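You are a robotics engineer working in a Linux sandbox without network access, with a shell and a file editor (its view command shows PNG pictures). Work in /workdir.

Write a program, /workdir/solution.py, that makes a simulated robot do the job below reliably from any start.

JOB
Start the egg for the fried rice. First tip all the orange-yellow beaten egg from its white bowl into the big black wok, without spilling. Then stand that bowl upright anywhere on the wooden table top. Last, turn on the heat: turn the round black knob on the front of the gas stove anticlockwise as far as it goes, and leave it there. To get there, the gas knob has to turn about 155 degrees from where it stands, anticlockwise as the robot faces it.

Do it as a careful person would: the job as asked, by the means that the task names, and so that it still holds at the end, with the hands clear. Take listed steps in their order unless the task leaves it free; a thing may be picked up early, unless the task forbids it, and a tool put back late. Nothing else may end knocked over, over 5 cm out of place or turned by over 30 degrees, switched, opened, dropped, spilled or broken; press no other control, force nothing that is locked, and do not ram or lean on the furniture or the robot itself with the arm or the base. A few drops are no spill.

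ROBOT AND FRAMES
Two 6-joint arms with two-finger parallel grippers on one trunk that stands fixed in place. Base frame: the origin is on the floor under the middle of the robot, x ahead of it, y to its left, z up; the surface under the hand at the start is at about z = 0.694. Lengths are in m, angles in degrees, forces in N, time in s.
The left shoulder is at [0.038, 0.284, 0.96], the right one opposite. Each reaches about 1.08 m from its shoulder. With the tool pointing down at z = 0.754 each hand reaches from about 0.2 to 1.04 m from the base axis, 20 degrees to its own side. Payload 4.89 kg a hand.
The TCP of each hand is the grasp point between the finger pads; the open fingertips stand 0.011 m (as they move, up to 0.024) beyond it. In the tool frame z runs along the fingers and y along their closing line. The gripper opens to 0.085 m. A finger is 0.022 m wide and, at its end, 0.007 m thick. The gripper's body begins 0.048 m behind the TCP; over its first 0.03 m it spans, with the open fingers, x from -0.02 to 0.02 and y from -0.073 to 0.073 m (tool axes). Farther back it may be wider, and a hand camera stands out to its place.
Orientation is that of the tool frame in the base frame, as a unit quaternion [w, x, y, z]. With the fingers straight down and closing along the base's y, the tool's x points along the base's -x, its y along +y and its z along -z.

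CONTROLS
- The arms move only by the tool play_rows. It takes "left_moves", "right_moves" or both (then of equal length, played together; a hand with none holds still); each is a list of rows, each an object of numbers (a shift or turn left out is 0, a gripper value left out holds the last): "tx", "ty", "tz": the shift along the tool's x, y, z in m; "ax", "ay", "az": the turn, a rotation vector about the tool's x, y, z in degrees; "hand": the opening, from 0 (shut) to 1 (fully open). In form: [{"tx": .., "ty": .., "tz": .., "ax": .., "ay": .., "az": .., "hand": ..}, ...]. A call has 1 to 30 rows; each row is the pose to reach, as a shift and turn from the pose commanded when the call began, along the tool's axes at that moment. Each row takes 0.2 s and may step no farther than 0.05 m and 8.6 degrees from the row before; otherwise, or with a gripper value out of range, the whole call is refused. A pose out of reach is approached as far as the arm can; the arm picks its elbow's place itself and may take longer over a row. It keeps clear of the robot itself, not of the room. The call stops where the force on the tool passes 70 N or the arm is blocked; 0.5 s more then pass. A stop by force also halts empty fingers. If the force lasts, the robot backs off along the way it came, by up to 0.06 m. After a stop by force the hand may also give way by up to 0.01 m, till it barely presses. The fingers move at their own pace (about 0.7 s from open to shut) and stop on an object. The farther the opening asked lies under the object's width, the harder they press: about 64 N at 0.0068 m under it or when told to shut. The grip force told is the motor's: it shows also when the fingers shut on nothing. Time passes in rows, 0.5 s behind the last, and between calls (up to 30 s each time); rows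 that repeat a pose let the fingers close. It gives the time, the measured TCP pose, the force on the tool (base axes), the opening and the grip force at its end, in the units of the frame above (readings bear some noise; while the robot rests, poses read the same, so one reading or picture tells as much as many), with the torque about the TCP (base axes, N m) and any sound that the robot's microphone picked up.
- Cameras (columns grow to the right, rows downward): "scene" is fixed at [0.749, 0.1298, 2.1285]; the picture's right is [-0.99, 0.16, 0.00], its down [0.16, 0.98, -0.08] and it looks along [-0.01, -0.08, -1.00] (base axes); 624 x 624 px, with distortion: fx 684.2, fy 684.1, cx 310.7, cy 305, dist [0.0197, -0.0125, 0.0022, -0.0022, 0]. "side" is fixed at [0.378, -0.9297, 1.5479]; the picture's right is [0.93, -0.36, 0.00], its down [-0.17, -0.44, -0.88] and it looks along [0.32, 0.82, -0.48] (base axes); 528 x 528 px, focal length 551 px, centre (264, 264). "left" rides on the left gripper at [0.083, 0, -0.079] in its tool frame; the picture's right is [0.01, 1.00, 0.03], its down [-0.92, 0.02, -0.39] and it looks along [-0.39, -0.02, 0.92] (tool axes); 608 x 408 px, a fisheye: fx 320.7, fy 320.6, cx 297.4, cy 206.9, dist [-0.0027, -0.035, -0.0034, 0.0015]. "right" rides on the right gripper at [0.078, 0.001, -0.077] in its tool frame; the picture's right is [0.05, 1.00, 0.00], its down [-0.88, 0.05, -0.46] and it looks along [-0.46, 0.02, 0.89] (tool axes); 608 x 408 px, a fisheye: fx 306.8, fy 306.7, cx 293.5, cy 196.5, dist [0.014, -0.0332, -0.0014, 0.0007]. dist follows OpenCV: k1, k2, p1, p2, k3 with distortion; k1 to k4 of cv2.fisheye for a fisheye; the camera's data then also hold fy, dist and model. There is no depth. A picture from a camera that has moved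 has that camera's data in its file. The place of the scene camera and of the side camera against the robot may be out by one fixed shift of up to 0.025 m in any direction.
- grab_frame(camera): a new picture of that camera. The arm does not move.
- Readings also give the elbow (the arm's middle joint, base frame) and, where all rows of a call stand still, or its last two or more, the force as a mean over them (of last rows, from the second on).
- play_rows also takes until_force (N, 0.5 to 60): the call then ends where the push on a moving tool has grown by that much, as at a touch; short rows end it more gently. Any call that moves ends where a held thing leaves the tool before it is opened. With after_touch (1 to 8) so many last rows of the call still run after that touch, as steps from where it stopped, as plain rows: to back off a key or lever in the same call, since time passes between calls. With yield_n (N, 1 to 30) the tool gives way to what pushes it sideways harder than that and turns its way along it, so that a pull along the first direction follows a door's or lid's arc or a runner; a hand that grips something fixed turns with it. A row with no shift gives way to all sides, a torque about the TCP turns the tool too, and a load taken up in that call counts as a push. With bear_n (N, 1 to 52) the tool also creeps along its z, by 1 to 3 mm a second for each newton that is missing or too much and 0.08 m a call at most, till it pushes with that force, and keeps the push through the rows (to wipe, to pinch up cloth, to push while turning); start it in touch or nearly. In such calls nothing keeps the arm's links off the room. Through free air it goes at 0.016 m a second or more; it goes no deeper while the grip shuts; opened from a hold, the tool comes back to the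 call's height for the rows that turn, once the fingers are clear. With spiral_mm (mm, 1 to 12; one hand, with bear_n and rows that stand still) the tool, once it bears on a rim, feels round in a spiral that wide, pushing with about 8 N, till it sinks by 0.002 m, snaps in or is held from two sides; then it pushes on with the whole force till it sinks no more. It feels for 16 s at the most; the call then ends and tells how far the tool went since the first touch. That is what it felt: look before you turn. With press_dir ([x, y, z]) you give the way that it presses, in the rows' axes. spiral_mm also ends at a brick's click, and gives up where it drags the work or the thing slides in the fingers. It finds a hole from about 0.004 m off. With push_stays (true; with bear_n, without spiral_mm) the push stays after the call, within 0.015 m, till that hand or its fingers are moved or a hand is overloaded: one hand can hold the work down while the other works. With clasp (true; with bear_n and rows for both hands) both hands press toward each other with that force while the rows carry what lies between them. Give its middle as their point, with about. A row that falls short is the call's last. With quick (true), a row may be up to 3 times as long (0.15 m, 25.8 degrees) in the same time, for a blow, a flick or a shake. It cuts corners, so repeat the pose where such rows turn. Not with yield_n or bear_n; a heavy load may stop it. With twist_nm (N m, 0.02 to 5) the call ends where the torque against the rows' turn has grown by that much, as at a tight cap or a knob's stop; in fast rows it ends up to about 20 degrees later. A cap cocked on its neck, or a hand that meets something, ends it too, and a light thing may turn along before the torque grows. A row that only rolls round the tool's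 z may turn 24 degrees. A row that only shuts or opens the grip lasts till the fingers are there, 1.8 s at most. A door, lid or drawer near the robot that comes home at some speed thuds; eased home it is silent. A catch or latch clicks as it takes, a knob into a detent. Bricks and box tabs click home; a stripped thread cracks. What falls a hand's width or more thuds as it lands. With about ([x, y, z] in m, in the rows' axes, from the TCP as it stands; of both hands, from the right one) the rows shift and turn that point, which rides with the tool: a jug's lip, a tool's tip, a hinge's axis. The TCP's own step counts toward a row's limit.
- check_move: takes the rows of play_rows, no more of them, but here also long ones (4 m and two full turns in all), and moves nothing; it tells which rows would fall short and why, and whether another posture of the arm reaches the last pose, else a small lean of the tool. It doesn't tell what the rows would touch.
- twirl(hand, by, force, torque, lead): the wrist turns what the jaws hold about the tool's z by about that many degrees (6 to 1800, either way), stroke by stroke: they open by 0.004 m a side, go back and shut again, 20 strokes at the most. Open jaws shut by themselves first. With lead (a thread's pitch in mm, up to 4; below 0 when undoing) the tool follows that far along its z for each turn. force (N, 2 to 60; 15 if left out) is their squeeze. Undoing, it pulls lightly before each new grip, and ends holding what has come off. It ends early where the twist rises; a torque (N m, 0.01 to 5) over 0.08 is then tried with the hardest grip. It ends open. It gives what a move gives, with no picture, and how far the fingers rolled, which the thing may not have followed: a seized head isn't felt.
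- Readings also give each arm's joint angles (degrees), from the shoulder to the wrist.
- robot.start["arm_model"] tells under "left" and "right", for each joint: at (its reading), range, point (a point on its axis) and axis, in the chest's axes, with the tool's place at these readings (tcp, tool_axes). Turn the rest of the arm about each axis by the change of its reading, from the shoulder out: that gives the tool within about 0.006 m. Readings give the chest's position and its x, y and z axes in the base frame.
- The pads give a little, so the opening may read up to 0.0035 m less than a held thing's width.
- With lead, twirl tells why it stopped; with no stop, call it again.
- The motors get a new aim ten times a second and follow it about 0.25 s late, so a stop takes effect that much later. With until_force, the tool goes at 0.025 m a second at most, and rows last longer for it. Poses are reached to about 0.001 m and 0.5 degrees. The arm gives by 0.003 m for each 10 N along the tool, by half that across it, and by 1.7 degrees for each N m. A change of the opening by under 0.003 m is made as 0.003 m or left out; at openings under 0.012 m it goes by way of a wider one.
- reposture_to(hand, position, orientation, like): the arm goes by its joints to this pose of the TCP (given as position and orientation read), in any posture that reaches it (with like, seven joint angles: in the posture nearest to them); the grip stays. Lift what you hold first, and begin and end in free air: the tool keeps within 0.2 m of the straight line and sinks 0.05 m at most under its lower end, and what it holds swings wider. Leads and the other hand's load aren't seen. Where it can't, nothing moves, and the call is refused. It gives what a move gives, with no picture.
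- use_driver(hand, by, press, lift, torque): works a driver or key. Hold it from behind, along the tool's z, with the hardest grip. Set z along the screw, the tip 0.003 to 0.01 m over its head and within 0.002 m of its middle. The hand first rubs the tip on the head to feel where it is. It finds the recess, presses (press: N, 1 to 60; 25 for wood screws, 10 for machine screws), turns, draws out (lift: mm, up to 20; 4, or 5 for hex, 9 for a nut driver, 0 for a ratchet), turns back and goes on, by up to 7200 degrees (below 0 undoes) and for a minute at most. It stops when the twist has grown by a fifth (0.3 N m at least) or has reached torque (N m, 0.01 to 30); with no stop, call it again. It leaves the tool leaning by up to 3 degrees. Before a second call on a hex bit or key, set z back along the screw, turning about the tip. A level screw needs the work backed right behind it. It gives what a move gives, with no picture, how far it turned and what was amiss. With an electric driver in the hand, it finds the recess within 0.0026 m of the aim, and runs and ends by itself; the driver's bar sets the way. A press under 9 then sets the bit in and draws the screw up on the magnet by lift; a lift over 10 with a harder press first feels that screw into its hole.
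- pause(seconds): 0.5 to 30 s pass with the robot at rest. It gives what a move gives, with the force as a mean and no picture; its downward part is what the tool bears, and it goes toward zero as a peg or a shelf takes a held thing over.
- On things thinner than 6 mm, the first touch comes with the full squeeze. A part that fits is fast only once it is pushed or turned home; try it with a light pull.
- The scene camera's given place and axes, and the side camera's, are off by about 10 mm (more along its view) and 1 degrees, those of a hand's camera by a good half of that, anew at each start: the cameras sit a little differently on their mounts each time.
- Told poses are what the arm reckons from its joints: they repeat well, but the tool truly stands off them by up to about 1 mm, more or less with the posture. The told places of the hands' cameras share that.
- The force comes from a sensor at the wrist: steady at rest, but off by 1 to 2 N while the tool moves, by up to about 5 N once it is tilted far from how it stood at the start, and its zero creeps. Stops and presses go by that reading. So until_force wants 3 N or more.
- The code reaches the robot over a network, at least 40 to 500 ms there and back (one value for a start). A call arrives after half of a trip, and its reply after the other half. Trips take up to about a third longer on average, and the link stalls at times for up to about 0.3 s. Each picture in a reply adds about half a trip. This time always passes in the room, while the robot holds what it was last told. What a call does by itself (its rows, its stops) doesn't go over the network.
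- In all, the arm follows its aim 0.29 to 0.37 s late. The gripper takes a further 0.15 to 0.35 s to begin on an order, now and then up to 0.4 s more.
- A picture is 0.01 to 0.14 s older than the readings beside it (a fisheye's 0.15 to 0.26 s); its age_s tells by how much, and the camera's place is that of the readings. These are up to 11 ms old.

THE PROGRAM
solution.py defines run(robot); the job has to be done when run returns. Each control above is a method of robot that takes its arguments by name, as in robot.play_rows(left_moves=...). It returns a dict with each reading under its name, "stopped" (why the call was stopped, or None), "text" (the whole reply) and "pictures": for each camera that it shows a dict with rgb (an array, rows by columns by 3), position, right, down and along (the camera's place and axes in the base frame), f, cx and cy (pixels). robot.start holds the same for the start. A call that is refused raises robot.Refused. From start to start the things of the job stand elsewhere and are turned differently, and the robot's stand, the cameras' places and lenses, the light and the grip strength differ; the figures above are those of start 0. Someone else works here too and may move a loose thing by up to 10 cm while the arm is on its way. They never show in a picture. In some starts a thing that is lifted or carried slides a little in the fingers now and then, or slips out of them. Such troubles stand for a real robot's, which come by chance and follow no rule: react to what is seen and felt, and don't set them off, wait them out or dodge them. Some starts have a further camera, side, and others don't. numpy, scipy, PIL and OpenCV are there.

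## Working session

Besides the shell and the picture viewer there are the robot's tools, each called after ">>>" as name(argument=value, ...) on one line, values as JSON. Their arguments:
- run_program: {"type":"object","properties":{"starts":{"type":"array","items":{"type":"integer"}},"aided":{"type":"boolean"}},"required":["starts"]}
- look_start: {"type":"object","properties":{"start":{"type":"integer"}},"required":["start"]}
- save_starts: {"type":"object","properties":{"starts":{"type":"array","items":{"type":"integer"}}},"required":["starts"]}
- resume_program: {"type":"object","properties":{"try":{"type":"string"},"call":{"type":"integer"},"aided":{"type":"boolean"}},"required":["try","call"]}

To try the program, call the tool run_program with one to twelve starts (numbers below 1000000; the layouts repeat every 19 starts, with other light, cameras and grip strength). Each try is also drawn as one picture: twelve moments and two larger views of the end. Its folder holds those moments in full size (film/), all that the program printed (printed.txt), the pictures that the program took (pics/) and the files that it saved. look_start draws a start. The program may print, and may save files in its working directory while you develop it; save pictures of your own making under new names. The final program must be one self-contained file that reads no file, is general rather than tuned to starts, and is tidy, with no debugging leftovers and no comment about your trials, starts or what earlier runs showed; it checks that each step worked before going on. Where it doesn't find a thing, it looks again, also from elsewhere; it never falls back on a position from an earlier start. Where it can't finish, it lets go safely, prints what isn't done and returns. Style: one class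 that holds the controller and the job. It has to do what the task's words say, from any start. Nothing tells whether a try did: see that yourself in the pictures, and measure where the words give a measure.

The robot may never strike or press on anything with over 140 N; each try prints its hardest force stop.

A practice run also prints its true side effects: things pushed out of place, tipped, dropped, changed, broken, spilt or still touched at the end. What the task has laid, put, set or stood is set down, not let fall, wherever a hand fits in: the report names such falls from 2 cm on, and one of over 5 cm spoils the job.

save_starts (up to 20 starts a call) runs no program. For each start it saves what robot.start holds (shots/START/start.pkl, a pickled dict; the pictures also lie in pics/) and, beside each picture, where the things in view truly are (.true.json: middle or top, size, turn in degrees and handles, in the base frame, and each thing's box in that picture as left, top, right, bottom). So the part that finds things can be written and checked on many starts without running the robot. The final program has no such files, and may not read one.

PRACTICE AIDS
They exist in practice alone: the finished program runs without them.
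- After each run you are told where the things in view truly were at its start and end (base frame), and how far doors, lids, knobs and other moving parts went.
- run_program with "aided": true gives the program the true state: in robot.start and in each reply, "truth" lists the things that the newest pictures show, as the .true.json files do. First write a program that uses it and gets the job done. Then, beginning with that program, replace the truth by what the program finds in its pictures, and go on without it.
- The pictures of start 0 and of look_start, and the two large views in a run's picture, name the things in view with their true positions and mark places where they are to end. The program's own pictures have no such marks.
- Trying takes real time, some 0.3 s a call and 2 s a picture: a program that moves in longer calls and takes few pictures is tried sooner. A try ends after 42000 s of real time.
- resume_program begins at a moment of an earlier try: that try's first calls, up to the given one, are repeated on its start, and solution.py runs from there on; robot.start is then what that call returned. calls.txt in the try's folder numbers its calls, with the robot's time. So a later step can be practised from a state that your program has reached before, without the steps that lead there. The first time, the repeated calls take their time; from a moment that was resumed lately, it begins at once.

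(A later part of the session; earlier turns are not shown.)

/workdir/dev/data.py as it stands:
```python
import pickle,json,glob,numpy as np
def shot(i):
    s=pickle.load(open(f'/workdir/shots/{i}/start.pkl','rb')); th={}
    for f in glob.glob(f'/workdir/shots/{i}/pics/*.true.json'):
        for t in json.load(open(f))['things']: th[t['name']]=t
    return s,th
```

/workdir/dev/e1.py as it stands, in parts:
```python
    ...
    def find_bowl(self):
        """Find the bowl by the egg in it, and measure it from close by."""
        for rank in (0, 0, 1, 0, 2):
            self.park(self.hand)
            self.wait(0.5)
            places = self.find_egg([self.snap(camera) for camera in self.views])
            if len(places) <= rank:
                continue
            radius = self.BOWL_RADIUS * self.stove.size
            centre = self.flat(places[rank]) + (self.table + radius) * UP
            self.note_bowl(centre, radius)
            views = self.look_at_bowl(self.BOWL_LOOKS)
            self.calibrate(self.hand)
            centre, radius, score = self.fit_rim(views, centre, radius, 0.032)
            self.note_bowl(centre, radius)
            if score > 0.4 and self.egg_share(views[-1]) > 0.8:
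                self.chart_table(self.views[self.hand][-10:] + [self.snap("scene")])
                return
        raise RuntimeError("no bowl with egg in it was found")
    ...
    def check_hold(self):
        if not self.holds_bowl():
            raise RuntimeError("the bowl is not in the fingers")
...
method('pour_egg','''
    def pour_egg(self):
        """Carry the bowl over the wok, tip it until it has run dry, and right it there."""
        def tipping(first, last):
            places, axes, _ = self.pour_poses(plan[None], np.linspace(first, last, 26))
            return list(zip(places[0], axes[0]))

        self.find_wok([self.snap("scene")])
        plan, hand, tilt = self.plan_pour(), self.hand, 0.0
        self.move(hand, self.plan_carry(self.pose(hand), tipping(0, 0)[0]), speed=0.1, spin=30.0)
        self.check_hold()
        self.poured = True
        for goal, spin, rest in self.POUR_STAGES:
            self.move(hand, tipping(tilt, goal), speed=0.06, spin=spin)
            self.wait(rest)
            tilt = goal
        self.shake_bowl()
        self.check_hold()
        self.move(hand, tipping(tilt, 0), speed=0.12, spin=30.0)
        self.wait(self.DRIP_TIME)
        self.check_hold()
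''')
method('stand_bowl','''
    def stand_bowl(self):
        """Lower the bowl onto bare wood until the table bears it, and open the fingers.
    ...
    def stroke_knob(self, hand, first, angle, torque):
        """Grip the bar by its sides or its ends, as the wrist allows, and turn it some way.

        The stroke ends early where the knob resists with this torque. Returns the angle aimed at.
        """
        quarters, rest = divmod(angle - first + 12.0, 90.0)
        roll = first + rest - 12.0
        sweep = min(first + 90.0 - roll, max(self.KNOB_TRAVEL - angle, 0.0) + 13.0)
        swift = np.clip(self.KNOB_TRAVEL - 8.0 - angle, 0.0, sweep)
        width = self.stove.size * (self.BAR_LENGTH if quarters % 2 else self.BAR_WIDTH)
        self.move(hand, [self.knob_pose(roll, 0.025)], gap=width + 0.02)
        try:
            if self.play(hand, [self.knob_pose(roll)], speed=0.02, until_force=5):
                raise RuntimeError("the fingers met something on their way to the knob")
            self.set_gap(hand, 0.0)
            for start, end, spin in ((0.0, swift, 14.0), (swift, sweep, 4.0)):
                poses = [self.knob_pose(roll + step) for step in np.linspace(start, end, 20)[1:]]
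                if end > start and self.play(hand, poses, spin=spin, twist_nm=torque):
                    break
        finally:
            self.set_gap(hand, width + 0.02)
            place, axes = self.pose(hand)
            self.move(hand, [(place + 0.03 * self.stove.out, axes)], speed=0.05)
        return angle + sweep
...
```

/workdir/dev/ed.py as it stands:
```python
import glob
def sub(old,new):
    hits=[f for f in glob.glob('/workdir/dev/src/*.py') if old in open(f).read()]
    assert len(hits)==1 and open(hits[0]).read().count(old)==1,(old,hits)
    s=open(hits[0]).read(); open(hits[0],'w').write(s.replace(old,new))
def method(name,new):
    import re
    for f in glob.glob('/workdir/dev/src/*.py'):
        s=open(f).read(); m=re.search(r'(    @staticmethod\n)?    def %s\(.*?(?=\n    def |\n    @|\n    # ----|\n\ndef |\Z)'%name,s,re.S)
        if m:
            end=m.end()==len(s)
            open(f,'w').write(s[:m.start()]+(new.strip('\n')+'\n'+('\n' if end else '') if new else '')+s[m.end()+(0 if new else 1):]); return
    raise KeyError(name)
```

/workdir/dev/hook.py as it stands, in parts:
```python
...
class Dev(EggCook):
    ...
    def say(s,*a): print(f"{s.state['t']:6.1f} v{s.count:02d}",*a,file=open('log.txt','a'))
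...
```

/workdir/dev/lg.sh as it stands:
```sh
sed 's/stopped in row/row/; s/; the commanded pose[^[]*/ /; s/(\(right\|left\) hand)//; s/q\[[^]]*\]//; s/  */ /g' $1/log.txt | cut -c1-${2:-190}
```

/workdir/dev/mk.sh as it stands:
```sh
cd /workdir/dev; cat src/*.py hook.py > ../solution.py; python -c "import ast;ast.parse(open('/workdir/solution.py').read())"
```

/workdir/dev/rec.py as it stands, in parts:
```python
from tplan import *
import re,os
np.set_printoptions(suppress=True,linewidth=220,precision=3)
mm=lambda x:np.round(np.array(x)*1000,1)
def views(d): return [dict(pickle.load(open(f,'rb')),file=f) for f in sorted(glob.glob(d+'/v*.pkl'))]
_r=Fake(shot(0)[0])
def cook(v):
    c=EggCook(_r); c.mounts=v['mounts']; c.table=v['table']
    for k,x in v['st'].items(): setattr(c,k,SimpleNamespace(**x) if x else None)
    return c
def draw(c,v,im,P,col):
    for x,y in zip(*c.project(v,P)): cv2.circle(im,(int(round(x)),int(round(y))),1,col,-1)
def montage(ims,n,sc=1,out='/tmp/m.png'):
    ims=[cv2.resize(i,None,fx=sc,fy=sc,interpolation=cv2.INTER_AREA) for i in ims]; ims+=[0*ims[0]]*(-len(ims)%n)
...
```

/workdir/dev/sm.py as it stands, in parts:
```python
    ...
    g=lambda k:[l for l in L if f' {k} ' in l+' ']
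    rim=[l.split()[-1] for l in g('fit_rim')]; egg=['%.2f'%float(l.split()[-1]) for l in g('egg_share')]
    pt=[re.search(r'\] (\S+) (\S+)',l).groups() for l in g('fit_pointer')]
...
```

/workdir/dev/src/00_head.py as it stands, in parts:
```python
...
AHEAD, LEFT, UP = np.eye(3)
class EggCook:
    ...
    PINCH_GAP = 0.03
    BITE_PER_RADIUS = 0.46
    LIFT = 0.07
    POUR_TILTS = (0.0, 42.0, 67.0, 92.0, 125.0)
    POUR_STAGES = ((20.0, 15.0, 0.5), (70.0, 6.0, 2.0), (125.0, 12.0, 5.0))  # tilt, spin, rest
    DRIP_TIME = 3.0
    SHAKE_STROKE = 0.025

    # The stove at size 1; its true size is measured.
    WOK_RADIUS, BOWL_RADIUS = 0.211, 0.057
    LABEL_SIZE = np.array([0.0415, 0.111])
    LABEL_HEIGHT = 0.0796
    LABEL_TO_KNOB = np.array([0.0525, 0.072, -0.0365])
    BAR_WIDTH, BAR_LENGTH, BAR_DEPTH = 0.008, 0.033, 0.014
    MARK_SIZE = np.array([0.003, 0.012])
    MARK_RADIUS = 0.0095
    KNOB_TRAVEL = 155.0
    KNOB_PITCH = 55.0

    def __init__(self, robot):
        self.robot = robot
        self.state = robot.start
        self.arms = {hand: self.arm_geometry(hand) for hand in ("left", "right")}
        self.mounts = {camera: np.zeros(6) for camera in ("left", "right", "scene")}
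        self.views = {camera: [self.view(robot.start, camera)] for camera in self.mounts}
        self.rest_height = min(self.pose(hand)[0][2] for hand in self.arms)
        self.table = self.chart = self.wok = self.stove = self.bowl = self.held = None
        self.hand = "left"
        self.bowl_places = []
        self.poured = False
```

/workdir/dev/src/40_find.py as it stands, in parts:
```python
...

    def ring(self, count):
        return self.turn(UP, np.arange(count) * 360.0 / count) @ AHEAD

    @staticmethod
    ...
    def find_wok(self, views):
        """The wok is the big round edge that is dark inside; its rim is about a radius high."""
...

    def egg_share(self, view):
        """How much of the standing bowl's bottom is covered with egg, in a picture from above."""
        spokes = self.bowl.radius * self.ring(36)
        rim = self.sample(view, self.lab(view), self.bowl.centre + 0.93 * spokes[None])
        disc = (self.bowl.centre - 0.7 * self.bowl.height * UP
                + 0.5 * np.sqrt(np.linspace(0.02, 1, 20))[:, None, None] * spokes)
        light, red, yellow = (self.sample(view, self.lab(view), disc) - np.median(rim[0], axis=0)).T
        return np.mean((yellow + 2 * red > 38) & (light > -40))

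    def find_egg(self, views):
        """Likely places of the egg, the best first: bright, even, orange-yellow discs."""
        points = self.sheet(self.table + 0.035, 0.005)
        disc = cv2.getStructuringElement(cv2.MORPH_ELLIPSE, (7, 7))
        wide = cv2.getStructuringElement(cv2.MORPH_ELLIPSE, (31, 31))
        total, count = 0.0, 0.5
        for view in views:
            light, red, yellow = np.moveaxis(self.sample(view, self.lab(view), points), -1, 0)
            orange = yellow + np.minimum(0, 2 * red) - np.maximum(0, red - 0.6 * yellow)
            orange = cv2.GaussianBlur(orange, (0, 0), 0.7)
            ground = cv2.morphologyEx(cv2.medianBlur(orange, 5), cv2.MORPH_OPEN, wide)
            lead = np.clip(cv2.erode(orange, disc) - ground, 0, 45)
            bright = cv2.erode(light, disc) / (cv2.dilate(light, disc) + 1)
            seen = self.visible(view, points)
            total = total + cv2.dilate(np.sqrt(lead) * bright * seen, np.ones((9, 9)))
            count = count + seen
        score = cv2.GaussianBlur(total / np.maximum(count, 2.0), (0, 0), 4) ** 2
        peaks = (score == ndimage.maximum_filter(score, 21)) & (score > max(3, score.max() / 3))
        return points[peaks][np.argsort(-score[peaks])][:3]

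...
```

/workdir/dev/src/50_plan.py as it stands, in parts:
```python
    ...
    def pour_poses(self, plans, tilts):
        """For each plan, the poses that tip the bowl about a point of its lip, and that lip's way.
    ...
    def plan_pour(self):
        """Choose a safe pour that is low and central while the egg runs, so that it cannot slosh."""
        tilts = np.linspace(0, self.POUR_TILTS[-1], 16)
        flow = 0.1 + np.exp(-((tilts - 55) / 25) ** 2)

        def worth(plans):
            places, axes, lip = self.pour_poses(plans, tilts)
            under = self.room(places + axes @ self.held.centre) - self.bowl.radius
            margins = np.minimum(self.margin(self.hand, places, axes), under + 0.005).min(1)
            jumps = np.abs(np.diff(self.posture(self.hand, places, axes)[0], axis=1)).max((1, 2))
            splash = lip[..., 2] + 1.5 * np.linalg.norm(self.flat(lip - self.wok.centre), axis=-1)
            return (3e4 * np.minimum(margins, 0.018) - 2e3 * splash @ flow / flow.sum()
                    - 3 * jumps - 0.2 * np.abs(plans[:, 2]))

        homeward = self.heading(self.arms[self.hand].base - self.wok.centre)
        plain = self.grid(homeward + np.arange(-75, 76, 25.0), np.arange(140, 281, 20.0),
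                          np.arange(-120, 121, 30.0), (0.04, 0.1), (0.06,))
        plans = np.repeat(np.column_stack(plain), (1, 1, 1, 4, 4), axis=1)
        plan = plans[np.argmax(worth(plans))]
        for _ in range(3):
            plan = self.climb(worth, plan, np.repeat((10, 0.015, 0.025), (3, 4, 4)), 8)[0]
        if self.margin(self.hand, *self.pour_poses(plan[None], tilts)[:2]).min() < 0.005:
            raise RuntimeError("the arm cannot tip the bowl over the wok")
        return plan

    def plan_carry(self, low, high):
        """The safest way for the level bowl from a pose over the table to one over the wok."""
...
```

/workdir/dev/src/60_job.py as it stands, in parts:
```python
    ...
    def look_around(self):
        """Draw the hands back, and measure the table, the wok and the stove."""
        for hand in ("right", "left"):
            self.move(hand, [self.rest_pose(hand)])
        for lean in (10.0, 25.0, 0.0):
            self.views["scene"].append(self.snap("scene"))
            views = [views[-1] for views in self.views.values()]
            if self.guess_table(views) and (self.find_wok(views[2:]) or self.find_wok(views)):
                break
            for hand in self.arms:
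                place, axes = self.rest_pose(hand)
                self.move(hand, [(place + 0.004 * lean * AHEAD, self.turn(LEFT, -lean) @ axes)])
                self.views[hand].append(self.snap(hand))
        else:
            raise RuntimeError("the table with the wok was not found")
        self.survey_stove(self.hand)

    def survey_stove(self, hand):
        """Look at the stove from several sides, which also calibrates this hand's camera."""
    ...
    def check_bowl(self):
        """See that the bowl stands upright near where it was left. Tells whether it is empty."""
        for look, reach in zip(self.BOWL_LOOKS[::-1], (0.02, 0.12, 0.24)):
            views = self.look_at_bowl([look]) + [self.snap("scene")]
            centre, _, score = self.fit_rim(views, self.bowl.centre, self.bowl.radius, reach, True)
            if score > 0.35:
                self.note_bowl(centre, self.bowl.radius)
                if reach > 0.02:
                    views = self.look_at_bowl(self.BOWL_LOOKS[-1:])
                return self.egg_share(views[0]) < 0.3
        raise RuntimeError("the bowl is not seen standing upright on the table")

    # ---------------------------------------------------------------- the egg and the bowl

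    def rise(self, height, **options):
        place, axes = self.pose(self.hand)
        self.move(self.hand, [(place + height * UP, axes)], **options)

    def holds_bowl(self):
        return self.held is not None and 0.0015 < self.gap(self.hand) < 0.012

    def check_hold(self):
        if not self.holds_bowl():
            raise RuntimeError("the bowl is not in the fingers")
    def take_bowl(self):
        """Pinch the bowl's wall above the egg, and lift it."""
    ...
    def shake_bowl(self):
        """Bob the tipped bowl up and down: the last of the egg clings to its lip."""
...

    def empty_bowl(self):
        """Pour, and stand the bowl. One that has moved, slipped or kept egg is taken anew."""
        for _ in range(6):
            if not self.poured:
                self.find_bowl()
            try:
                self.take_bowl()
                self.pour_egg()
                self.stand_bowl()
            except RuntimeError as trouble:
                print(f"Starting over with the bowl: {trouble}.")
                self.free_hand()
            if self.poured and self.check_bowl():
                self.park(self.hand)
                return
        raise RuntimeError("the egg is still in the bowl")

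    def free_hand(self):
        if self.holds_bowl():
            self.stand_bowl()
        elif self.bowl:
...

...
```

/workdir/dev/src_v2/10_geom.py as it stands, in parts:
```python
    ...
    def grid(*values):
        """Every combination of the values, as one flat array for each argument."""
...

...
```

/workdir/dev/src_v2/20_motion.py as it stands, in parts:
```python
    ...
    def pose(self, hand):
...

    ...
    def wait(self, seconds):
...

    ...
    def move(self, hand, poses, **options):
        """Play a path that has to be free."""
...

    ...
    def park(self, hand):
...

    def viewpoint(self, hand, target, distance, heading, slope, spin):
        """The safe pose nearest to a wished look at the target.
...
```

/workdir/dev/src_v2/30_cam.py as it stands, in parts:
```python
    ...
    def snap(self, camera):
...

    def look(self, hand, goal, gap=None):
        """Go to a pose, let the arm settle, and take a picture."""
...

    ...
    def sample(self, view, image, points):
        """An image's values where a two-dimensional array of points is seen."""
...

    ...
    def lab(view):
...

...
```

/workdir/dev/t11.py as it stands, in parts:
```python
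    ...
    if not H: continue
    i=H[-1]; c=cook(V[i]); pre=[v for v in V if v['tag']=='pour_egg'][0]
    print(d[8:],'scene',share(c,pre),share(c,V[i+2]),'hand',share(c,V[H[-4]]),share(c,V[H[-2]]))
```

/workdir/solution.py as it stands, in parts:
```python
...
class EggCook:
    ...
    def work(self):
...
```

```bash
cd /workdir/dev && cat > e2.py <<'E'
from ed import *
method('pour_egg','''
    def pour_egg(self):
        """Carry the bowl over the wok, tip it until it has run dry, and right it there."""
        def tipping(goal):
            tilt = np.degrees(np.arccos(np.clip(self.pose(hand)[1][2] @ self.held.axis, -1, 1)))
            places, axes, _ = self.pour_poses(plan[None], np.linspace(tilt, goal, 26))
            return list(zip(places[0], axes[0]))

        self.find_wok([self.snap("scene")])
        hand, plan = self.hand, self.plan_pour()
        self.move(hand, self.plan_carry(self.pose(hand), tipping(0.0)[-1]), speed=0.1, spin=30.0)
        self.check_hold()
        self.tipped = True
        try:
            for goal, spin, rest in self.POUR_STAGES:
                self.move(hand, tipping(goal), speed=0.06, spin=spin)
                self.wait(rest)
            self.shake_bowl()
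        finally:
            self.move(hand, tipping(0.0), speed=0.12, spin=30.0)
        self.wait(self.DRIP_TIME)
        self.check_hold()
''')
sub("self.poured = False","self.tipped = False")
method('empty_bowl','''
    def empty_bowl(self):
        """Pour, and stand the bowl. One that has moved, slipped or kept egg is taken anew."""
        for _ in range(6):
            if not self.tipped:
                self.find_bowl()
            try:
                self.take_bowl()
                self.pour_egg()
                self.stand_bowl()
            except RuntimeError as trouble:
                print(f"Looking at the bowl again, as {trouble}.")
                self.free_hand()
            if self.tipped and self.check_bowl():
                self.check_wok()
                return
        raise RuntimeError("the egg is still in the bowl")
''')
sub('''        raise RuntimeError("the bowl is not seen standing upright on the table")
''','''        raise RuntimeError("the bowl is not seen standing upright on the table")

    def check_wok(self):
        """See that the egg lies in the wok: from afar, or else from close by."""
        hand = self.hand
        self.park(hand)
        if not self.egg_in_wok(self.snap("scene")):
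            heading = self.heading(self.wok.centre - self.arms[hand].base)
            view = self.look(hand, self.viewpoint(hand, self.wok.centre, 0.3, heading, 25.0, 0.0))
            self.park(hand)
            if not self.egg_in_wok(view):
                raise RuntimeError("no egg is seen in the wok")
''')
sub('''    def find_egg(self, views):''','''    def egg_in_wok(self, view):
        bottom = self.wok.centre + self.wok.radius * (0.45 * self.disc() - 0.42 * UP)
        _, red, yellow = self.sample(view, self.lab(view), bottom).T
        return np.mean(yellow + red > 42) > 0.04

    def find_egg(self, views):''')
method('egg_share','''
    def egg_share(self, view):
        """How much of the standing bowl's bottom is covered with egg, in a picture from above."""
        bowl, colours = self.bowl, self.lab(view)
        rim = self.sample(view, colours, bowl.centre + 0.93 * bowl.radius * self.ring(36)[None])
        bottom = bowl.centre - 0.7 * bowl.height * UP + 0.5 * bowl.radius * self.disc()
        light, red, yellow = (self.sample(view, colours, bottom) - np.median(rim[0], axis=0)).T
        return np.mean((yellow + 2 * red > 38) & (light > -40))
''')
sub('''    @staticmethod
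    def climb(''','''    def disc(self):
        """Points spread evenly over a level disc of radius 1."""
        return np.sqrt(np.linspace(0.02, 1, 20))[:, None, None] * self.ring(36)

    @staticmethod
    def climb(''')
sub('''    def ring(self, count):
''','''    def ring(self, count):
        """Points around a level circle of radius 1."""
''')
sub('''            raise RuntimeError("the table with the wok was not found")
''','''            raise RuntimeError("the table with the wok was not found")
        eggs = self.find_egg(views)
        self.hand = "right" if len(eggs) and eggs[0] @ LEFT < -0.1 else "left"
''')
sub('''        homeward = self.heading(self.arms[self.hand].base - self.wok.centre)
        plain = self.grid(homeward + np.arange(-75, 76, 25.0), np.arange(140, 281, 20.0),
                          np.arange(-120, 121, 30.0), (0.04, 0.1), (0.06,))
''','''        arm = self.arms[self.hand]
        plain = self.grid(self.heading(arm.base - self.wok.centre) + np.arange(-75, 76, 25.0),
                          arm.side * np.arange(140, 281, 20.0), np.arange(-120, 121, 30.0),
                          (0.04, 0.1), (0.06,))
''')
sub('''            for start, end, spin in ((0.0, swift, 14.0), (swift, sweep, 4.0)):
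''','''            for start, end, spin, limit in ((0.0, swift, 14.0, torque + 0.3),
                                            (swift, sweep, 4.0, torque)):
''')
sub("spin=spin, twist_nm=torque)","spin=spin, twist_nm=limit)")
sub('''            if score > 0.4 and self.egg_share(views[-1]) > 0.8:''','''            shapely = abs(self.bowl.height / radius - self.BOWL_HEIGHT_PER_RADIUS) < 0.12
            if score > 0.4 and shapely and self.egg_share(views[-1]) > 0.8:''')
sub('''    WOK_RADIUS, BOWL_RADIUS = 0.211, 0.057
''','''    WOK_RADIUS, BOWL_RADIUS = 0.211, 0.057
    BOWL_HEIGHT_PER_RADIUS = 0.97
''')
sub("# The stove at size 1; its true size is measured.","# The shapes of the things at size 1; their true sizes are measured.")
E
python e2.py; cat tplan.py | head -30; cat > t12.py <<'E'
from rec import *
import scipy.ndimage as nd
for d in sys.argv[1:]:
    V=views(d); k=[i for i,v in enumerate(V) if v['tag']=='find_bowl'][0]; c=cook(V[k]); out=[]
    for vs,cal in ((V[k:k+3],1),([V[0],V[1],V[3]],0)):
        if not cal: c=cook(V[4]); c.mounts={q:np.zeros(6) for q in c.mounts}
        keep=[]; f=nd.maximum_filter; nd.maximum_filter=lambda s,n:(keep.append(s),f(s,n))[1]
        p=c.find_egg(vs); nd.maximum_filter=f; s=keep[0]; pk=np.sort(s[s==f(s,21)])[::-1][:2]
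        out+=[pk.round(), mm(np.linalg.norm((p[0]-V[k+6]['truth']['white egg bowl']['centre'])[:2])) if len(p) else None]
    print(d[8:],*out,end=' || ')
E
sh mk.sh; python t12.py ../runs/016_* ../runs/015_* ../runs/014_start{1,7,14,16,21,28}
```

```text
import glob,time,sys
exec(''.join(open(f).read() for f in sorted(glob.glob('src/*.py'))))
from data import *
class Fake:
    def __init__(s,st): s.start=st
def setup(i,shift=(0,0)):
    st,th=shot(i); c=EggCook(Fake(st)); b=th['white egg bowl'];w=th['wok'];k=th['gas knob']; s=w['size'][0]/.475
    H=np.array(w['handles']); l=c.unit(H[0]-H[1]); n=np.cross(UP,l); K=np.array(k['pivot'])
    c.table=b['foot_top_z'][0]; W=np.array(w['centre']); W[2]=c.table+.222*s
    c.wok=SimpleNamespace(centre=W,radius=.21*s,top=w['foot_top_z'][1])
    c.stove=SimpleNamespace(out=n,size=s,knob=K+n*.024*s,label=K+s*(-.034*n+.067*l+.034*UP))
    B=np.array(b['centre'])+shift[0]*n+shift[1]*l; B[2]=b['foot_top_z'][1]
    c.bowl=SimpleNamespace(centre=B,home=B,radius=.0568*s,height=.0565*s,bite=.021)
    c.bowl_places=[B]; c.crowding=lambda p:0*p[...,0]
    return c,K,l,n,s
if __name__=='__main__':
  for i in range(19):
    c,K,l,n,s=setup(i); h='left'
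    be=c.plan_pinch(); le=""; P,R=c.pinch_pose(be); q,balls=c.posture(h,P,R)
    rail=min(.635*s-(b-K)@l-r for b,r in balls)
    c.held=SimpleNamespace(centre=R.T@(c.bowl.centre-P),axis=R.T@UP); hd=c.heading(-R[:,2])
    t=time.time(); pl=c.plan_pour(hd); t=time.time()-t; pp=c.pour_poses(pl,np.linspace(0,125,26)); Q=c.posture(h,*pp)[0]
    kh,f=c.plan_knob()
    print(i,'pinch',be,le,'hd',round(hd),'m %.3f rail %.3f'%(c.margin(h,P,R),rail),'| pour',np.round(pl,2).tolist(),'m %.3f'%c.margin(h,*pp).min(),Q[0].astype(int),Q[-1].astype(int),'| knob',kh,f,'%.3f'%c.margin(kh,*c.knob_pose(f+np.linspace(0,90,10))).min())
  print(t)
016_start100 [26.  5.] 1.0 [16.  5.] 16.0 || 016_start101 [23.  7.] 5.4 [23.  7.] 13.0 || 016_start102 [21.  7.] 11.2 [20.  6.] 11.4 || 016_start103 [14.  6.] 3.6 [12.  6.] 2.8 || 016_start104 [21. 14.] 4.5 [26.  7.] 8.1 || 016_start105 [21.  4.] 8.6 [16.  5.] 17.0 || 016_start106 [14.  9.] 5.8 [12.  8.] 12.2 || 016_start107 [18.  5.] 7.6 [21.  5.] 17.7 || 016_start108 [26.  8.] 6.7 [17.  6.] 16.3 || 016_start109 [16.  5.] 6.4 [16.  5.] 20.5 || 016_start110 [26. 10.] 7.3 [22.  6.] 22.1 || 016_start2 [13.  6.] 14.0 [11.  4.] 10.8 || 015_start10 [25.  3.] 7.0 [21.  5.] 15.6 || 015_start11 [15.  7.] 10.2 [14.  5.] 8.0 || 015_start12 [21.  9.] 3.6 [21.  7.] 3.6 || 015_start13 [33.  4.] 8.1 [19.  4.] 6.3 || 015_start18 [21. 10.] 19.0 [18. 12.] 8.1 || 015_start2 [13.  7.] 14.9 [11.  4.] 10.8 || 015_start22 [16.  5.] 9.5 [11.  7.] 11.2 || 015_start3 [20.  6.] 5.0 [15.  7.] 8.1 || 015_start4 [27.  6.] 12.4 [20. 11.] 31.8 || 015_start6 [21.  5.] 8.6 [19.  4.] 12.8 || 015_start8 [16.  4.] 7.3 [15.  3.] 22.2 || 015_start9 [20.  8.] 4.5 [24.  8.] 20.2 || 014_start1 [19.  7.] 7.1 [15.  8.] 5.0 || 014_start7 [23.  5.] 2.2 [21.  5.] 13.0 || 014_start14 [20.  7.] 5.1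 [19.  8.] 11.7 || 014_start16 [22. 12.] 7.1 [19.  6.] 18.0 || 014_start21 [16.  4.] 16.8 [16.  7.] 16.8 || 014_start28 [22.  5.] 4.5 [27.  6.] 4.5 || 
```

```bash
cd /workdir/dev && cat > fault.py <<'E'

class Fault(Dev):
    def __init__(s,robot):
        super().__init__(robot); s.n={}
        w=s.truth['wok']['centre']; key=(round(w[0],2),round(w[1],2))
        T={(.907,-.134):'right',(.897,.046):'right',(.941,-.067):'right',(.905,-.081):'shift6 wok',(.964,-.079):'shift1 again',(.918,-.056):'rank wok',(.912,.053):'rank shift10',(.914,-.153):'rank stop',(.855,.01):'knobmiss shift3 far',(.904,-.087):'rank again'}
        s.f=T[min(T,key=lambda k:np.hypot(k[0]-w[0],k[1]-w[1]))]; s.say('FAULTS',s.f)
    def once(s,k):
        s.n[k]=s.n.get(k,0)+1; return k in s.f.split() and s.n[k]==1
    def survey_stove(s,hand):
        if s.once('right'): s.hand=hand='right'
        return super().survey_stove(hand)
    def find_bowl(s):
        super().find_bowl()
        for k,d in(('shift1',(.008,.008,0)),('shift3',(0,.03,0)),('shift6',(-.04,.045,0)),('shift10',(0,-.1,0))):
            if s.once(k): s.bowl.centre=s.bowl.centre+d
    def egg_in_wok(s,v):
        r=super().egg_in_wok(v); s.say('egg_in_wok',r); return r and not s.once('wok')
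    def find_egg(s,views):
        p=super().find_egg(views); s.say('find_egg',p[:,:2].round(2).tolist())
        return p[1:] if s.stove and s.once('rank') else p
    def check_bowl(s):
        if s.once('far'): s.bowl.centre=s.bowl.centre+(.03,.06,0)
        return super().check_bowl() and not s.once('again')
    def wait(s,t):
        super().wait(t)
        if t==2.0 and s.once('stop'): raise RuntimeError('test stop')
    def fit_pointer(s,v):
        a,b,c=super().fit_pointer(v); s.n['p']=s.n.get('p',0)+1
        return a,b,0 if 'knobmiss' in s.f and s.n['p']<3 else c
def run(robot):
    Fault(robot).work()
E
cat src/*.py hook.py fault.py > ../solution.py; python -m pyflakes ../solution.py 2>&1 | head -5
```

```text
python3.13: No module named pyflakes
```

>>> run_program(starts=[118,123,124,120,126,116,125,127,128,132], aided=true)

```text
start 118: the program ran to its end; ended at 235 s after 105 calls; force stops 0; side effects: none; picture: runs/017_start118/film.png
truly, at the start (base frame, m): white egg bowl middle [0.488, 0.112, 0.828], turned -177.0 degrees; wok middle [0.907, -0.134, 0.998], turned -95.0 degrees; gas knob middle [0.638, -0.189, 0.845], turned to 0.0 degrees (shut 0.0, open 160.0)
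truly, at the end (base frame, m): white egg bowl middle [0.505, 0.1, 0.828], turned -175.0 degrees; wok middle [0.907, -0.135, 0.998], turned -95.0 degrees; gas knob middle [0.638, -0.19, 0.845], turned to 160.0 degrees (shut 0.0, open 160.0)
truly, parts that move: gas knob turns from 0 (shut) to 160 (open) degrees: 0 at the start, 0 to 160 on the way, 160 at the end; cartridge bay lid turns from 0 (shut) to 105 (open) degrees: -0 at the start, -0 to -0 on the way, -0 at the end; cartridge lock slider slides from 0 (shut) to 25 (open) mm: 24.7 at the start, 23.8 to 24.7 on the way, 23.8 at the end; dial turns from 0 (shut) to 355 (open) degrees: 0 at the start, 0 to 0 on the way, 0 at the end
The egg is in the wok, the bowl stands on the table, and the knob is at its stop.

start 123: the program ran to its end; ended at 227 s after 105 calls; force stops 0; side effects: none; picture: runs/017_start123/film.png
truly, at the start (base frame, m): white egg bowl middle [0.453, 0.094, 0.742], turned 128.0 degrees; wok middle [0.897, 0.045, 0.893], turned -86.0 degrees; gas knob middle [0.668, -0.038, 0.757], turned to 0.0 degrees (shut 0.0, open 160.0)
truly, at the end (base frame, m): white egg bowl middle [0.475, 0.234, 0.742], turned 157.0 degrees; wok middle [0.897, 0.045, 0.893], turned -86.0 degrees; gas knob middle [0.667, -0.038, 0.757], turned to 160.0 degrees (shut 0.0, open 160.0)
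truly, parts that move: gas knob turns from 0 (shut) to 160 (open) degrees: 0 at the start, 0 to 160 on the way, 160 at the end; cartridge bay lid turns from 0 (shut) to 105 (open) degrees: -0 at the start, -0 to -0 on the way, -0 at the end; cartridge lock slider slides from 0 (shut) to 23 (open) mm: 20.3 at the start, 19.1 to 20.3 on the way, 19.1 at the end; dial turns from 0 (shut) to 355 (open) degrees: 0 at the start, 0 to 0 on the way, 0 at the end
The egg is in the wok, the bowl stands on the table, and the knob is at its stop.

start 124: the program ran to its end; ended at 229 s after 106 calls; force stops 0; side effects: none; picture: runs/017_start124/film.png
truly, at the start (base frame, m): white egg bowl middle [0.565, 0.097, 0.806], turned -22.0 degrees; wok middle [0.941, -0.067, 0.973], turned -92.0 degrees; gas knob middle [0.681, -0.133, 0.822], turned to 0.0 degrees (shut 0.0, open 160.0)
truly, at the end (base frame, m): white egg bowl middle [0.597, 0.128, 0.806], turned -13.0 degrees; wok middle [0.941, -0.067, 0.973], turned -92.0 degrees; gas knob middle [0.681, -0.133, 0.822], turned to 160.0 degrees (shut 0.0, open 160.0)
truly, parts that move: gas knob turns from 0 (shut) to 160 (open) degrees: 0 at the start, 0 to 160 on the way, 160 at the end; cartridge bay lid turns from 0 (shut) to 105 (open) degrees: -0 at the start, -0 to -0 on the way, -0 at the end; cartridge lock slider slides from 0 (shut) to 25 (open) mm: 23.3 at the start, 21.7 to 23.3 on the way, 21.7 at the end; dial turns from 0 (shut) to 355 (open) degrees: 0 at the start, 0 to 0 on the way, 0 at the end
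The egg is in the wok, the bowl stands on the table, and the knob is at its stop.

start 120: the program ran to its end; ended at 268 s after 129 calls; force stops 0; side effects: none; picture: runs/017_start120/film.png
truly, at the start (base frame, m): white egg bowl middle [0.553, 0.2, 0.754], turned 105.0 degrees; wok middle [0.905, -0.081, 0.909], turned -93.0 degrees; gas knob middle [0.66, -0.138, 0.769], turned to 0.0 degrees (shut 0.0, open 160.0)
truly, at the end (base frame, m): white egg bowl middle [0.537, 0.164, 0.754], turned 99.0 degrees; wok middle [0.905, -0.081, 0.909], turned -93.0 degrees; gas knob middle [0.661, -0.139, 0.769], turned to 160.0 degrees (shut 0.0, open 160.0)
truly, parts that move: gas knob turns from 0 (shut) to 160 (open) degrees: 0 at the start, 0 to 160 on the way, 160 at the end; cartridge bay lid turns from 0 (shut) to 105 (open) degrees: -0 at the start, -0 to -0 on the way, -0 at the end; cartridge lock slider slides from 0 (shut) to 23 (open) mm: 21.5 at the start, 20 to 21.5 on the way, 20 at the end; dial turns from 0 (shut) to 355 (open) degrees: 0 at the start, 0 to 0 on the way, 0 at the end
Looking at the bowl again, as the bowl is no longer where it was seen.
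The egg is in the wok, the bowl stands on the table, and the knob is at its stop.

start 126: the program ran to its end; ended at 323 s after 140 calls; force stops 0; side effects: none; picture: runs/017_start126/film.png
truly, at the start (base frame, m): white egg bowl middle [0.542, 0.243, 0.729], turned -34.0 degrees; wok middle [0.964, -0.079, 0.88], turned -96.0 degrees; gas knob middle [0.723, -0.123, 0.743], turned to 0.0 degrees (shut 0.0, open 160.0)
truly, at the end (base frame, m): white egg bowl middle [0.633, 0.233, 0.729], turned -29.0 degrees; wok middle [0.964, -0.079, 0.88], turned -96.0 degrees; gas knob middle [0.723, -0.124, 0.743], turned to 160.0 degrees (shut 0.0, open 160.0)
truly, parts that move: gas knob turns from 0 (shut) to 160 (open) degrees: 0 at the start, 0 to 160 on the way, 160 at the end; cartridge bay lid turns from 0 (shut) to 105 (open) degrees: -0 at the start, -0 to -0 on the way, -0 at the end; cartridge lock slider slides from 0 (shut) to 23 (open) mm: 22.6 at the start, 22.5 to 22.6 on the way, 22.5 at the end; dial turns from 0 (shut) to 355 (open) degrees: 0 at the start, 0 to 0 on the way, 0 at the end
Looking at the bowl again, as the bowl is no longer where it was seen.
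Looking at the bowl again, as the bowl is no longer where it was seen.
The egg is in the wok, the bowl stands on the table, and the knob is at its stop.

start 116: the program ran to its end; ended at 290 s after 125 calls; force stops 0; side effects: none; picture: runs/017_start116/film.png
truly, at the start (base frame, m): white egg bowl middle [0.501, 0.421, 0.726], turned 20.0 degrees; wok middle [0.918, -0.056, 0.876], turned -95.0 degrees; gas knob middle [0.68, -0.104, 0.741], turned to 0.0 degrees (shut 0.0, open 160.0)
truly, at the end (base frame, m): white egg bowl middle [0.528, 0.42, 0.726], turned 21.0 degrees; wok middle [0.918, -0.056, 0.876], turned -95.0 degrees; gas knob middle [0.68, -0.104, 0.741], turned to 160.0 degrees (shut 0.0, open 160.0)
truly, parts that move: gas knob turns from 0 (shut) to 160 (open) degrees: 0 at the start, 0 to 160 on the way, 160 at the end; cartridge bay lid turns from 0 (shut) to 105 (open) degrees: -0 at the start, -0 to -0 on the way, -0 at the end; cartridge lock slider slides from 0 (shut) to 22 (open) mm: 22.4 at the start, 22 to 22.4 on the way, 22 at the end; dial turns from 0 (shut) to 355 (open) degrees: 0 at the start, 0 to 0 on the way, 0 at the end
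The egg is in the wok, the bowl stands on the table, and the knob is at its stop.

start 125: the program ran to its end; ended at 280 s after 130 calls; force stops 0; side effects: none; picture: runs/017_start125/film.png
truly, at the start (base frame, m): white egg bowl middle [0.512, 0.525, 0.743], turned 49.0 degrees; wok middle [0.912, 0.053, 0.895], turned -87.0 degrees; gas knob middle [0.681, -0.025, 0.758], turned to 0.0 degrees (shut 0.0, open 160.0)
truly, at the end (base frame, m): white egg bowl middle [0.527, 0.236, 0.743], turned 18.0 degrees; wok middle [0.912, 0.052, 0.895], turned -87.0 degrees; gas knob middle [0.681, -0.027, 0.758], turned to 160.0 degrees (shut 0.0, open 160.0)
truly, parts that move: gas knob turns from 0 (shut) to 160 (open) degrees: 0 at the start, 0 to 160 on the way, 160 at the end; cartridge bay lid turns from 0 (shut) to 105 (open) degrees: -0 at the start, -0 to -0 on the way, -0 at the end; cartridge lock slider slides from 0 (shut) to 23 (open) mm: 22.2 at the start, 21.5 to 22.2 on the way, 21.5 at the end; dial turns from 0 (shut) to 355 (open) degrees: 0 at the start, 0 to 0 on the way, 0 at the end
Looking at the bowl again, as the bowl is no longer where it was seen.
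The egg is in the wok, the bowl stands on the table, and the knob is at its stop.

start 127: the program ran to its end; ended at 300 s after 137 calls; force stops 0; side effects: none; picture: runs/017_start127/film.png
truly, at the start (base frame, m): white egg bowl middle [0.721, 0.153, 0.719], turned -83.0 degrees; wok middle [0.914, -0.153, 0.868], turned -130.0 degrees; gas knob middle [0.695, -0.057, 0.734], turned to 0.0 degrees (shut 0.0, open 160.0); light switch rocker middle [0.377, -0.593, 1.239], turned to 7.0 degrees (shut -7.0, open 7.0)
truly, at the end (base frame, m): white egg bowl middle [0.748, 0.224, 0.719], turned -68.0 degrees; wok middle [0.914, -0.153, 0.868], turned -130.0 degrees; gas knob middle [0.695, -0.057, 0.734], turned to 160.0 degrees (shut 0.0, open 160.0); light switch rocker middle [0.377, -0.593, 1.239], turned to 7.0 degrees (shut -7.0, open 7.0)
truly, parts that move: gas knob turns from 0 (shut) to 160 (open) degrees: 0 at the start, 0 to 160 on the way, 160 at the end; light switch rocker turns from -7 (shut) to 7 (open) degrees: 7 at the start, 7 to 7 on the way, 7 at the end; cartridge bay lid turns from 0 (shut) to 105 (open) degrees: -0 at the start, -0 to -0 on the way, -0 at the end; dial turns from 0 (shut) to 355 (open) degrees: 0 at the start, 0 to 0 on the way, 0 at the end; cartridge lock slider slides from 0 (shut) to 22 (open) mm: 22.1 at the start, 21.9 to 22.1 on the way, 21.9 at the end
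Looking at the bowl again, as test stop.
The egg is in the wok, the bowl stands on the table, and the knob is at its stop.

start 128: the program ran to its end; ended at 298 s after 138 calls; force stops 0; side effects: none; picture: runs/017_start128/film.png
truly, at the start (base frame, m): white egg bowl middle [0.434, 0.2, 0.729], turned 1.0 degrees; wok middle [0.855, 0.009, 0.879], turned -88.0 degrees; gas knob middle [0.626, -0.066, 0.744], turned to 0.0 degrees (shut 0.0, open 160.0)
truly, at the end (base frame, m): white egg bowl middle [0.437, 0.199, 0.729], turned 6.0 degrees; wok middle [0.855, 0.01, 0.879], turned -88.0 degrees; gas knob middle [0.626, -0.064, 0.744], turned to 160.0 degrees (shut 0.0, open 160.0)
truly, parts that move: gas knob turns from 0 (shut) to 160 (open) degrees: 0 at the start, 0 to 160 on the way, 160 at the end; cartridge bay lid turns from 0 (shut) to 105 (open) degrees: -0 at the start, -0 to -0 on the way, -0 at the end; cartridge lock slider slides from 0 (shut) to 22 (open) mm: 21.7 at the start, 20.6 to 21.7 on the way, 20.6 at the end; dial turns from 0 (shut) to 355 (open) degrees: 0 at the start, 0 to 0 on the way, 0 at the end
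Looking at the bowl again, as the bowl is no longer where it was seen.
The egg is in the wok, the bowl stands on the table, and the knob is at its stop.

start 132: the program ran to its end; ended at 268 s after 131 calls; force stops 0; side effects: none; picture: runs/017_start132/film.png
truly, at the start (base frame, m): white egg bowl middle [0.439, 0.447, 0.84], turned -95.0 degrees; wok middle [0.904, -0.087, 1.012], turned -96.0 degrees; gas knob middle [0.631, -0.138, 0.857], turned to 0.0 degrees (shut 0.0, open 160.0)
truly, at the end (base frame, m): white egg bowl middle [0.567, 0.468, 0.84], turned -151.0 degrees; wok middle [0.904, -0.087, 1.012], turned -96.0 degrees; gas knob middle [0.631, -0.137, 0.857], turned to 160.0 degrees (shut 0.0, open 160.0)
truly, parts that move: gas knob turns from 0 (shut) to 160 (open) degrees: 0 at the start, 0 to 160 on the way, 160 at the end; cartridge bay lid turns from 0 (shut) to 105 (open) degrees: -0 at the start, -0 to -0 on the way, -0 at the end; cartridge lock slider slides from 0 (shut) to 26 (open) mm: 25.6 at the start, 25.4 to 25.6 on the way, 25.4 at the end; dial turns from 0 (shut) to 355 (open) degrees: 0 at the start, 0 to 0 on the way, 0 at the end
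Looking at the bowl again, as the bowl is not in the fingers.
The egg is in the wok, the bowl stands on the table, and the knob is at its stop.
```

```bash
cd /workdir/dev && for s in 126 132; do echo == $s; sh lg.sh ../runs/017_start$s 170 | sed '/plan_knob/,$d' | grep -v "plan_carry\|take_bowl$\|stand_bowl$\|pour_egg$"; done; grep -h "find_egg\|egg_share\|egg_in" ../runs/017_start{116,125,127}/log.txt | cut -c1-90
```

```text
== 126
 0.0 v03 FAULTS shift1 again
 4.1 v04 find_egg [[0.55, 0.24], [0.6, -0.65]]
 22.0 v07 survey_stove 0.7005 wok [ 0.9549 -0.0825 0.9253] 0.214 knob [ 0.7064 -0.1218 0.7431] 1.033 174.3
 29.9 v10 find_egg [[0.54, 0.24]]
 46.7 v13 fit_rim [0.5421 0.2435 0.7564] 0.0591 0.77
 46.7 v13 egg_share 1.0
 46.7 v14 find_bowl [0.5421 0.2435 0.7564] 0.0591 0.0563 [[0.542, 0.243, 0.729], -34.0, 0]
 46.7 v14 plan_pinch -100.0
 53.5 v15 fit_rim [0.5427 0.2438 0.7564] 0.0591 0.8
 53.5 v15 take_bowl RAISED the bowl is no longer where it was seen
 61.6 v18 find_egg [[0.54, 0.24]]
 78.5 v21 fit_rim [0.542 0.2436 0.7561] 0.0592 0.77
 78.5 v21 egg_share 1.0
 78.5 v22 find_bowl [0.542 0.2436 0.7561] 0.0592 0.0561 [[0.542, 0.243, 0.729], -34.0, 0]
 78.5 v22 plan_pinch -100.0
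 85.8 v23 fit_rim [0.5429 0.244 0.7561] 0.0592 0.75
 92.7 v23 gap 0.0 F[-0.4 2.1 2.2] T[-0.18 0.02 -0.09] gap 0.0056 26.1 []
 92.7 v24 check_hold F[-0.4 2.1 2.2] T[-0.18 0.02 -0.09] gap 0.0056 26.1 [[0.542, 0.241, 0.729], -34.0, 0]
 96.5 v25 check_hold F[-1. 1. -1.] T[-0.2 -0.08 -0.11] gap 0.0056 25.4 [[0.542, 0.241, 0.798], -34.0, 1]
 96.5 v26 plan_pour [144.8 260.4 65.57 0.02 0.03 0.07 0.1 -0.01 -0. 0.07 0.08]
 108.5 v27 check_hold F[-1. -1.2 -0.8] T[0.17 0. 0.11] gap 0.0056 25.4 [[0.895, -0.12, 1.007], -78.0, 1]
 165.4 v28 check_hold F[-0.3 -0.3 0.1] T[0.09 0.04 0.02] gap 0.0056 25.0 [[0.895, -0.12, 1.007], -78.0, 1]
 165.4 v28 plan_stand [0.572 0.242 0.7561] -165 0.067
 182.9 v28 play stand_bowl row 20 : the force on the tool changed by as much as was asked [] F[-0.1 0.4 0.6] T[-0.09 0.07 -0.02] gap 0.0056 24.8 
 182.9 v29 check_hold F[-0.1 0.4 0.6] T[-0.09 0.07 -0.02] gap 0.0056 24.8 [[0.571, 0.238, 0.729], -28.0, 0]
 185.7 v29 gap 0.03 F[0.1 0.4 1.7] T[-0.04 0.09 -0.01] gap 0.03 0.0 []
 192.4 v31 fit_rim [0.5711 0.2391 0.7561] 0.0592 0.55
 192.4 v31 egg_share 0.0
 192.4 v31 check_bowl True
 192.4 v31 plan_pinch -100.0
 197.8 v32 fit_rim [0.5583 0.2298 0.7561] 0.0592 0.06
 197.8 v32 take_bowl RAISED the bowl is no longer where it was seen
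 205.2 v34 fit_rim [0.5482 0.2325 0.7561] 0.0592 0.08
 211.7 v36 fit_rim [0.6335 0.2337 0.7561] 0.0592 0.59
 218.3 v37 egg_share 0.0
 218.3 v37 check_bowl True
 222.6 v38 egg_in_wok True
== 132
 0.0 v03 FAULTS rank again
 3.8 v04 find_egg [[0.44, 0.44], [0.9, 0.7]]
 18.3 v07 survey_stove 0.808 wok [ 0.9046 -0.0857 1.0633] 0.243 knob [ 0.6144 -0.1353 0.8575] 1.159 174.4
 24.9 v10 find_egg [[0.44, 0.46]]
 27.9 v13 find_egg [[0.44, 0.46]]
 39.7 v16 fit_rim [0.4394 0.4474 0.8723] 0.0666 0.66
 39.7 v16 egg_share 1.0
 39.7 v17 find_bowl [0.4394 0.4474 0.8723] 0.0666 0.0644 [[0.439, 0.447, 0.84], -95.0, 0]
 39.7 v17 plan_pinch -40.0
 46.2 v18 fit_rim [0.4393 0.4474 0.8723] 0.0666 0.5
 52.1 v18 gap 0.0 F[-2.7 0.9 2.9] T[-0.16 -0.14 -0.12] gap 0.0072 84.2 []
 52.1 v19 check_hold F[-2.7 0.9 2.9] T[-0.16 -0.14 -0.12] gap 0.0072 84.2 [[0.441, 0.446, 0.84], -96.0, 0]
 55.1 v20 check_hold F[-1.6 0.6 -2.1] T[-0.23 -0.24 -0.14] gap 0.0067 84.3 [[0.441, 0.447, 0.907], -97.0, 1]
 55.1 v21 plan_pour [143.46 252.66 77.07 0.03 -0. 0.09 0.09 -0.02 -0.04 0.08 0.08]
 67.5 v22 check_hold F[-0.4 1.2 -1.7] T[-0.18 0.09 -0.06] gap 0.0067 84.5 [[0.819, -0.111, 1.15], 157.0, 1]
 123.9 v23 check_hold F[-0.1 -0.1 -0.9] T[0.01 0.06 0.02] gap 0.0055 82.5 [[0.823, -0.113, 1.148], 151.0, 5]
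 123.9 v23 plan_stand [0.512 0.438 0.8723] -150 0.039
 140.0 v23 play stand_bowl row 16 : the force on the tool changed by as much as was asked [] F[-2.6 0.3 -1.3] T[-0.18 -0.29 -0.12] gap 0.0041 80.9 
 140.0 v24 check_hold F[-2.6 0.3 -1.3] T[-0.18 -0.29 -0.12] gap 0.0041 80.9 [[0.519, 0.438, 0.844], -145.0, 9]
 142.1 v24 gap 0.03 F[-2.7 0.6 0. ] T[-0.14 -0.3 -0.14] gap 0.0299 0.1 []
 148.1 v26 fit_rim [0.5263 0.4383 0.8723] 0.0666 0.64
 148.1 v26 egg_share 0.0
 148.1 v26 check_bowl True
 148.1 v26 plan_pinch -80.0
 152.4 v27 fit_rim [0.5259 0.4387 0.8723] 0.0666 0.58
 158.0 v27 gap 0.0 F[-1.4 0.6 0.2] T[-0.14 -0.11 -0.09] gap 0.0 68.0 []
 158.0 v28 check_hold F[-1.4 0.6 0.2] T[-0.14 -0.11 -0.09] gap 0.0 68.0 [[0.567, 0.468, 0.84], -151.0, 0]
 158.0 v28 take_bowl RAISED the bowl is not in the fingers
 160.1 v28 gap 0.03 F[-1. 0.7 0.3] T[-0.16 -0.06 -0.09] gap 0.0299 0.0 []
 166.3 v30 fit_rim [0.546 0.4146 0.8723] 0.0666 0.11
 171.3 v32 fit_rim [0.5671 0.4685 0.8723] 0.0666 0.62
 176.1 v33 egg_share 0.0
 176.1 v33 check_bowl True
 179.4 v34 egg_in_wok True
   4.4 v04 find_egg [[0.51, 0.42], [1.0, -0.02], [1.07, -0.65]]
  28.1 v10 find_egg [[0.5, 0.42], [0.82, 0.43], [1.07, -0.65]]
  43.5 v13 egg_share 0.5027777777777778
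  51.0 v16 find_egg [[0.5, 0.42], [0.82, 0.43], [1.07, -0.65]]
  65.2 v19 egg_share 1.0
 180.5 v29 egg_share 0.0
 184.6 v30 egg_in_wok True
 195.0 v31 egg_in_wok True
   4.0 v04 find_egg [[0.51, 0.51], [0.83, 0.42]]
  26.8 v10 find_egg [[0.52, 0.53]]
  30.7 v13 find_egg [[0.52, 0.53], [0.84, 0.43]]
  44.0 v16 egg_share 1.0
  57.0 v21 find_egg [[0.52, 0.53]]
  70.4 v24 egg_share 1.0
 182.4 v34 egg_share 0.0
 186.3 v35 egg_in_wok True
   3.9 v04 find_egg [[0.72, 0.16]]
  26.0 v10 find_egg [[0.72, 0.15]]
  29.1 v13 find_egg [[0.72, 0.15]]
  41.7 v16 egg_share 1.0
 109.9 v25 egg_share 0.9930555555555556
 208.0 v34 egg_share 0.0
 212.1 v35 egg_in_wok True
```

```bash
cd /workdir/dev && cat src/*.py > /tmp/final.py && awk 'length>100{print FILENAME": "FNR": "length": "$0}' src/*.py; python - <<'E'
import re,ast
s=open('/tmp/final.py').read()
for n in re.findall(r'def (\w+)',s)+re.findall(r'\b([A-Z][A-Z_]{2,})\b',s.split('def __init__')[0]):
    if len(re.findall(r'\b'+n+r'\b',s))<2: print('unused',n)
print(len(s.split('\n')), repr(s[-60:]))
print([ (n.name) for n in ast.walk(ast.parse(s)) if isinstance(n,ast.FunctionDef) and not ast.get_docstring(n) and n.col_offset==4])
E
```

```text
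src/30_cam.py: 75: 101:         """Keypoints of a picture laid onto the table: their rays in camera axes, and their looks."""
src/30_cam.py: 91: 101:         """Rays of like keypoints in two pictures that nearly meet, and the heights where they do."""
src/40_find.py: 76: 101:                                         np.arange(0.14, 0.25, 0.005), np.arange(-0.06, 0.061, 0.008))
src/40_find.py: 100: 101:             marks = self.stove.knob + values[:, :2] @ face.T + size * self.MARK_RADIUS * axes[..., 1]
src/40_find.py: 195: 103:         top = ndimage.grey_closing(ndimage.binary_opening(level, np.ones((9, 9))), 51, mode="constant")
src/50_plan.py: 57: 101:         """Choose a safe pour that is low and central while the egg runs, so that it cannot slosh."""
src/50_plan.py: 111: 103:                  + 0.3 * np.minimum(np.abs((points - self.stove.knob) @ self.table_axes()[:, 1]), 0.25)
src/50_plan.py: 119: 103:         best = np.argmax(2e4 * np.minimum(margins, 0.025) + 5e3 * worth[spots] - roll - 150 * crowding)
src/60_job.py: 250: 102:         """Turn the knob, stroke by stroke, until it has gone its way and follows the hand no more."""
src/60_job.py: 274: 102:             print("The egg is in the wok, the bowl stands on the table, and the knob is at its stop.")
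unused __init__
unused force
1105 'as {trouble}.")\n\n\ndef run(robot):\n    EggCook(robot).work()\n'
['__init__', 'unit', 'dot', 'flat', 'heading', 'wrap', 'arm_geometry', 'pose', 'gap', 'force', 'wait', 'set_gap', 'path_margin', 'rest_pose', 'park', 'snap', 'project', 'lab', 'egg_in_wok', 'note_bowl', 'look_at_bowl', 'rise', 'holds_bowl', 'check_hold', 'free_hand', 'work']
```

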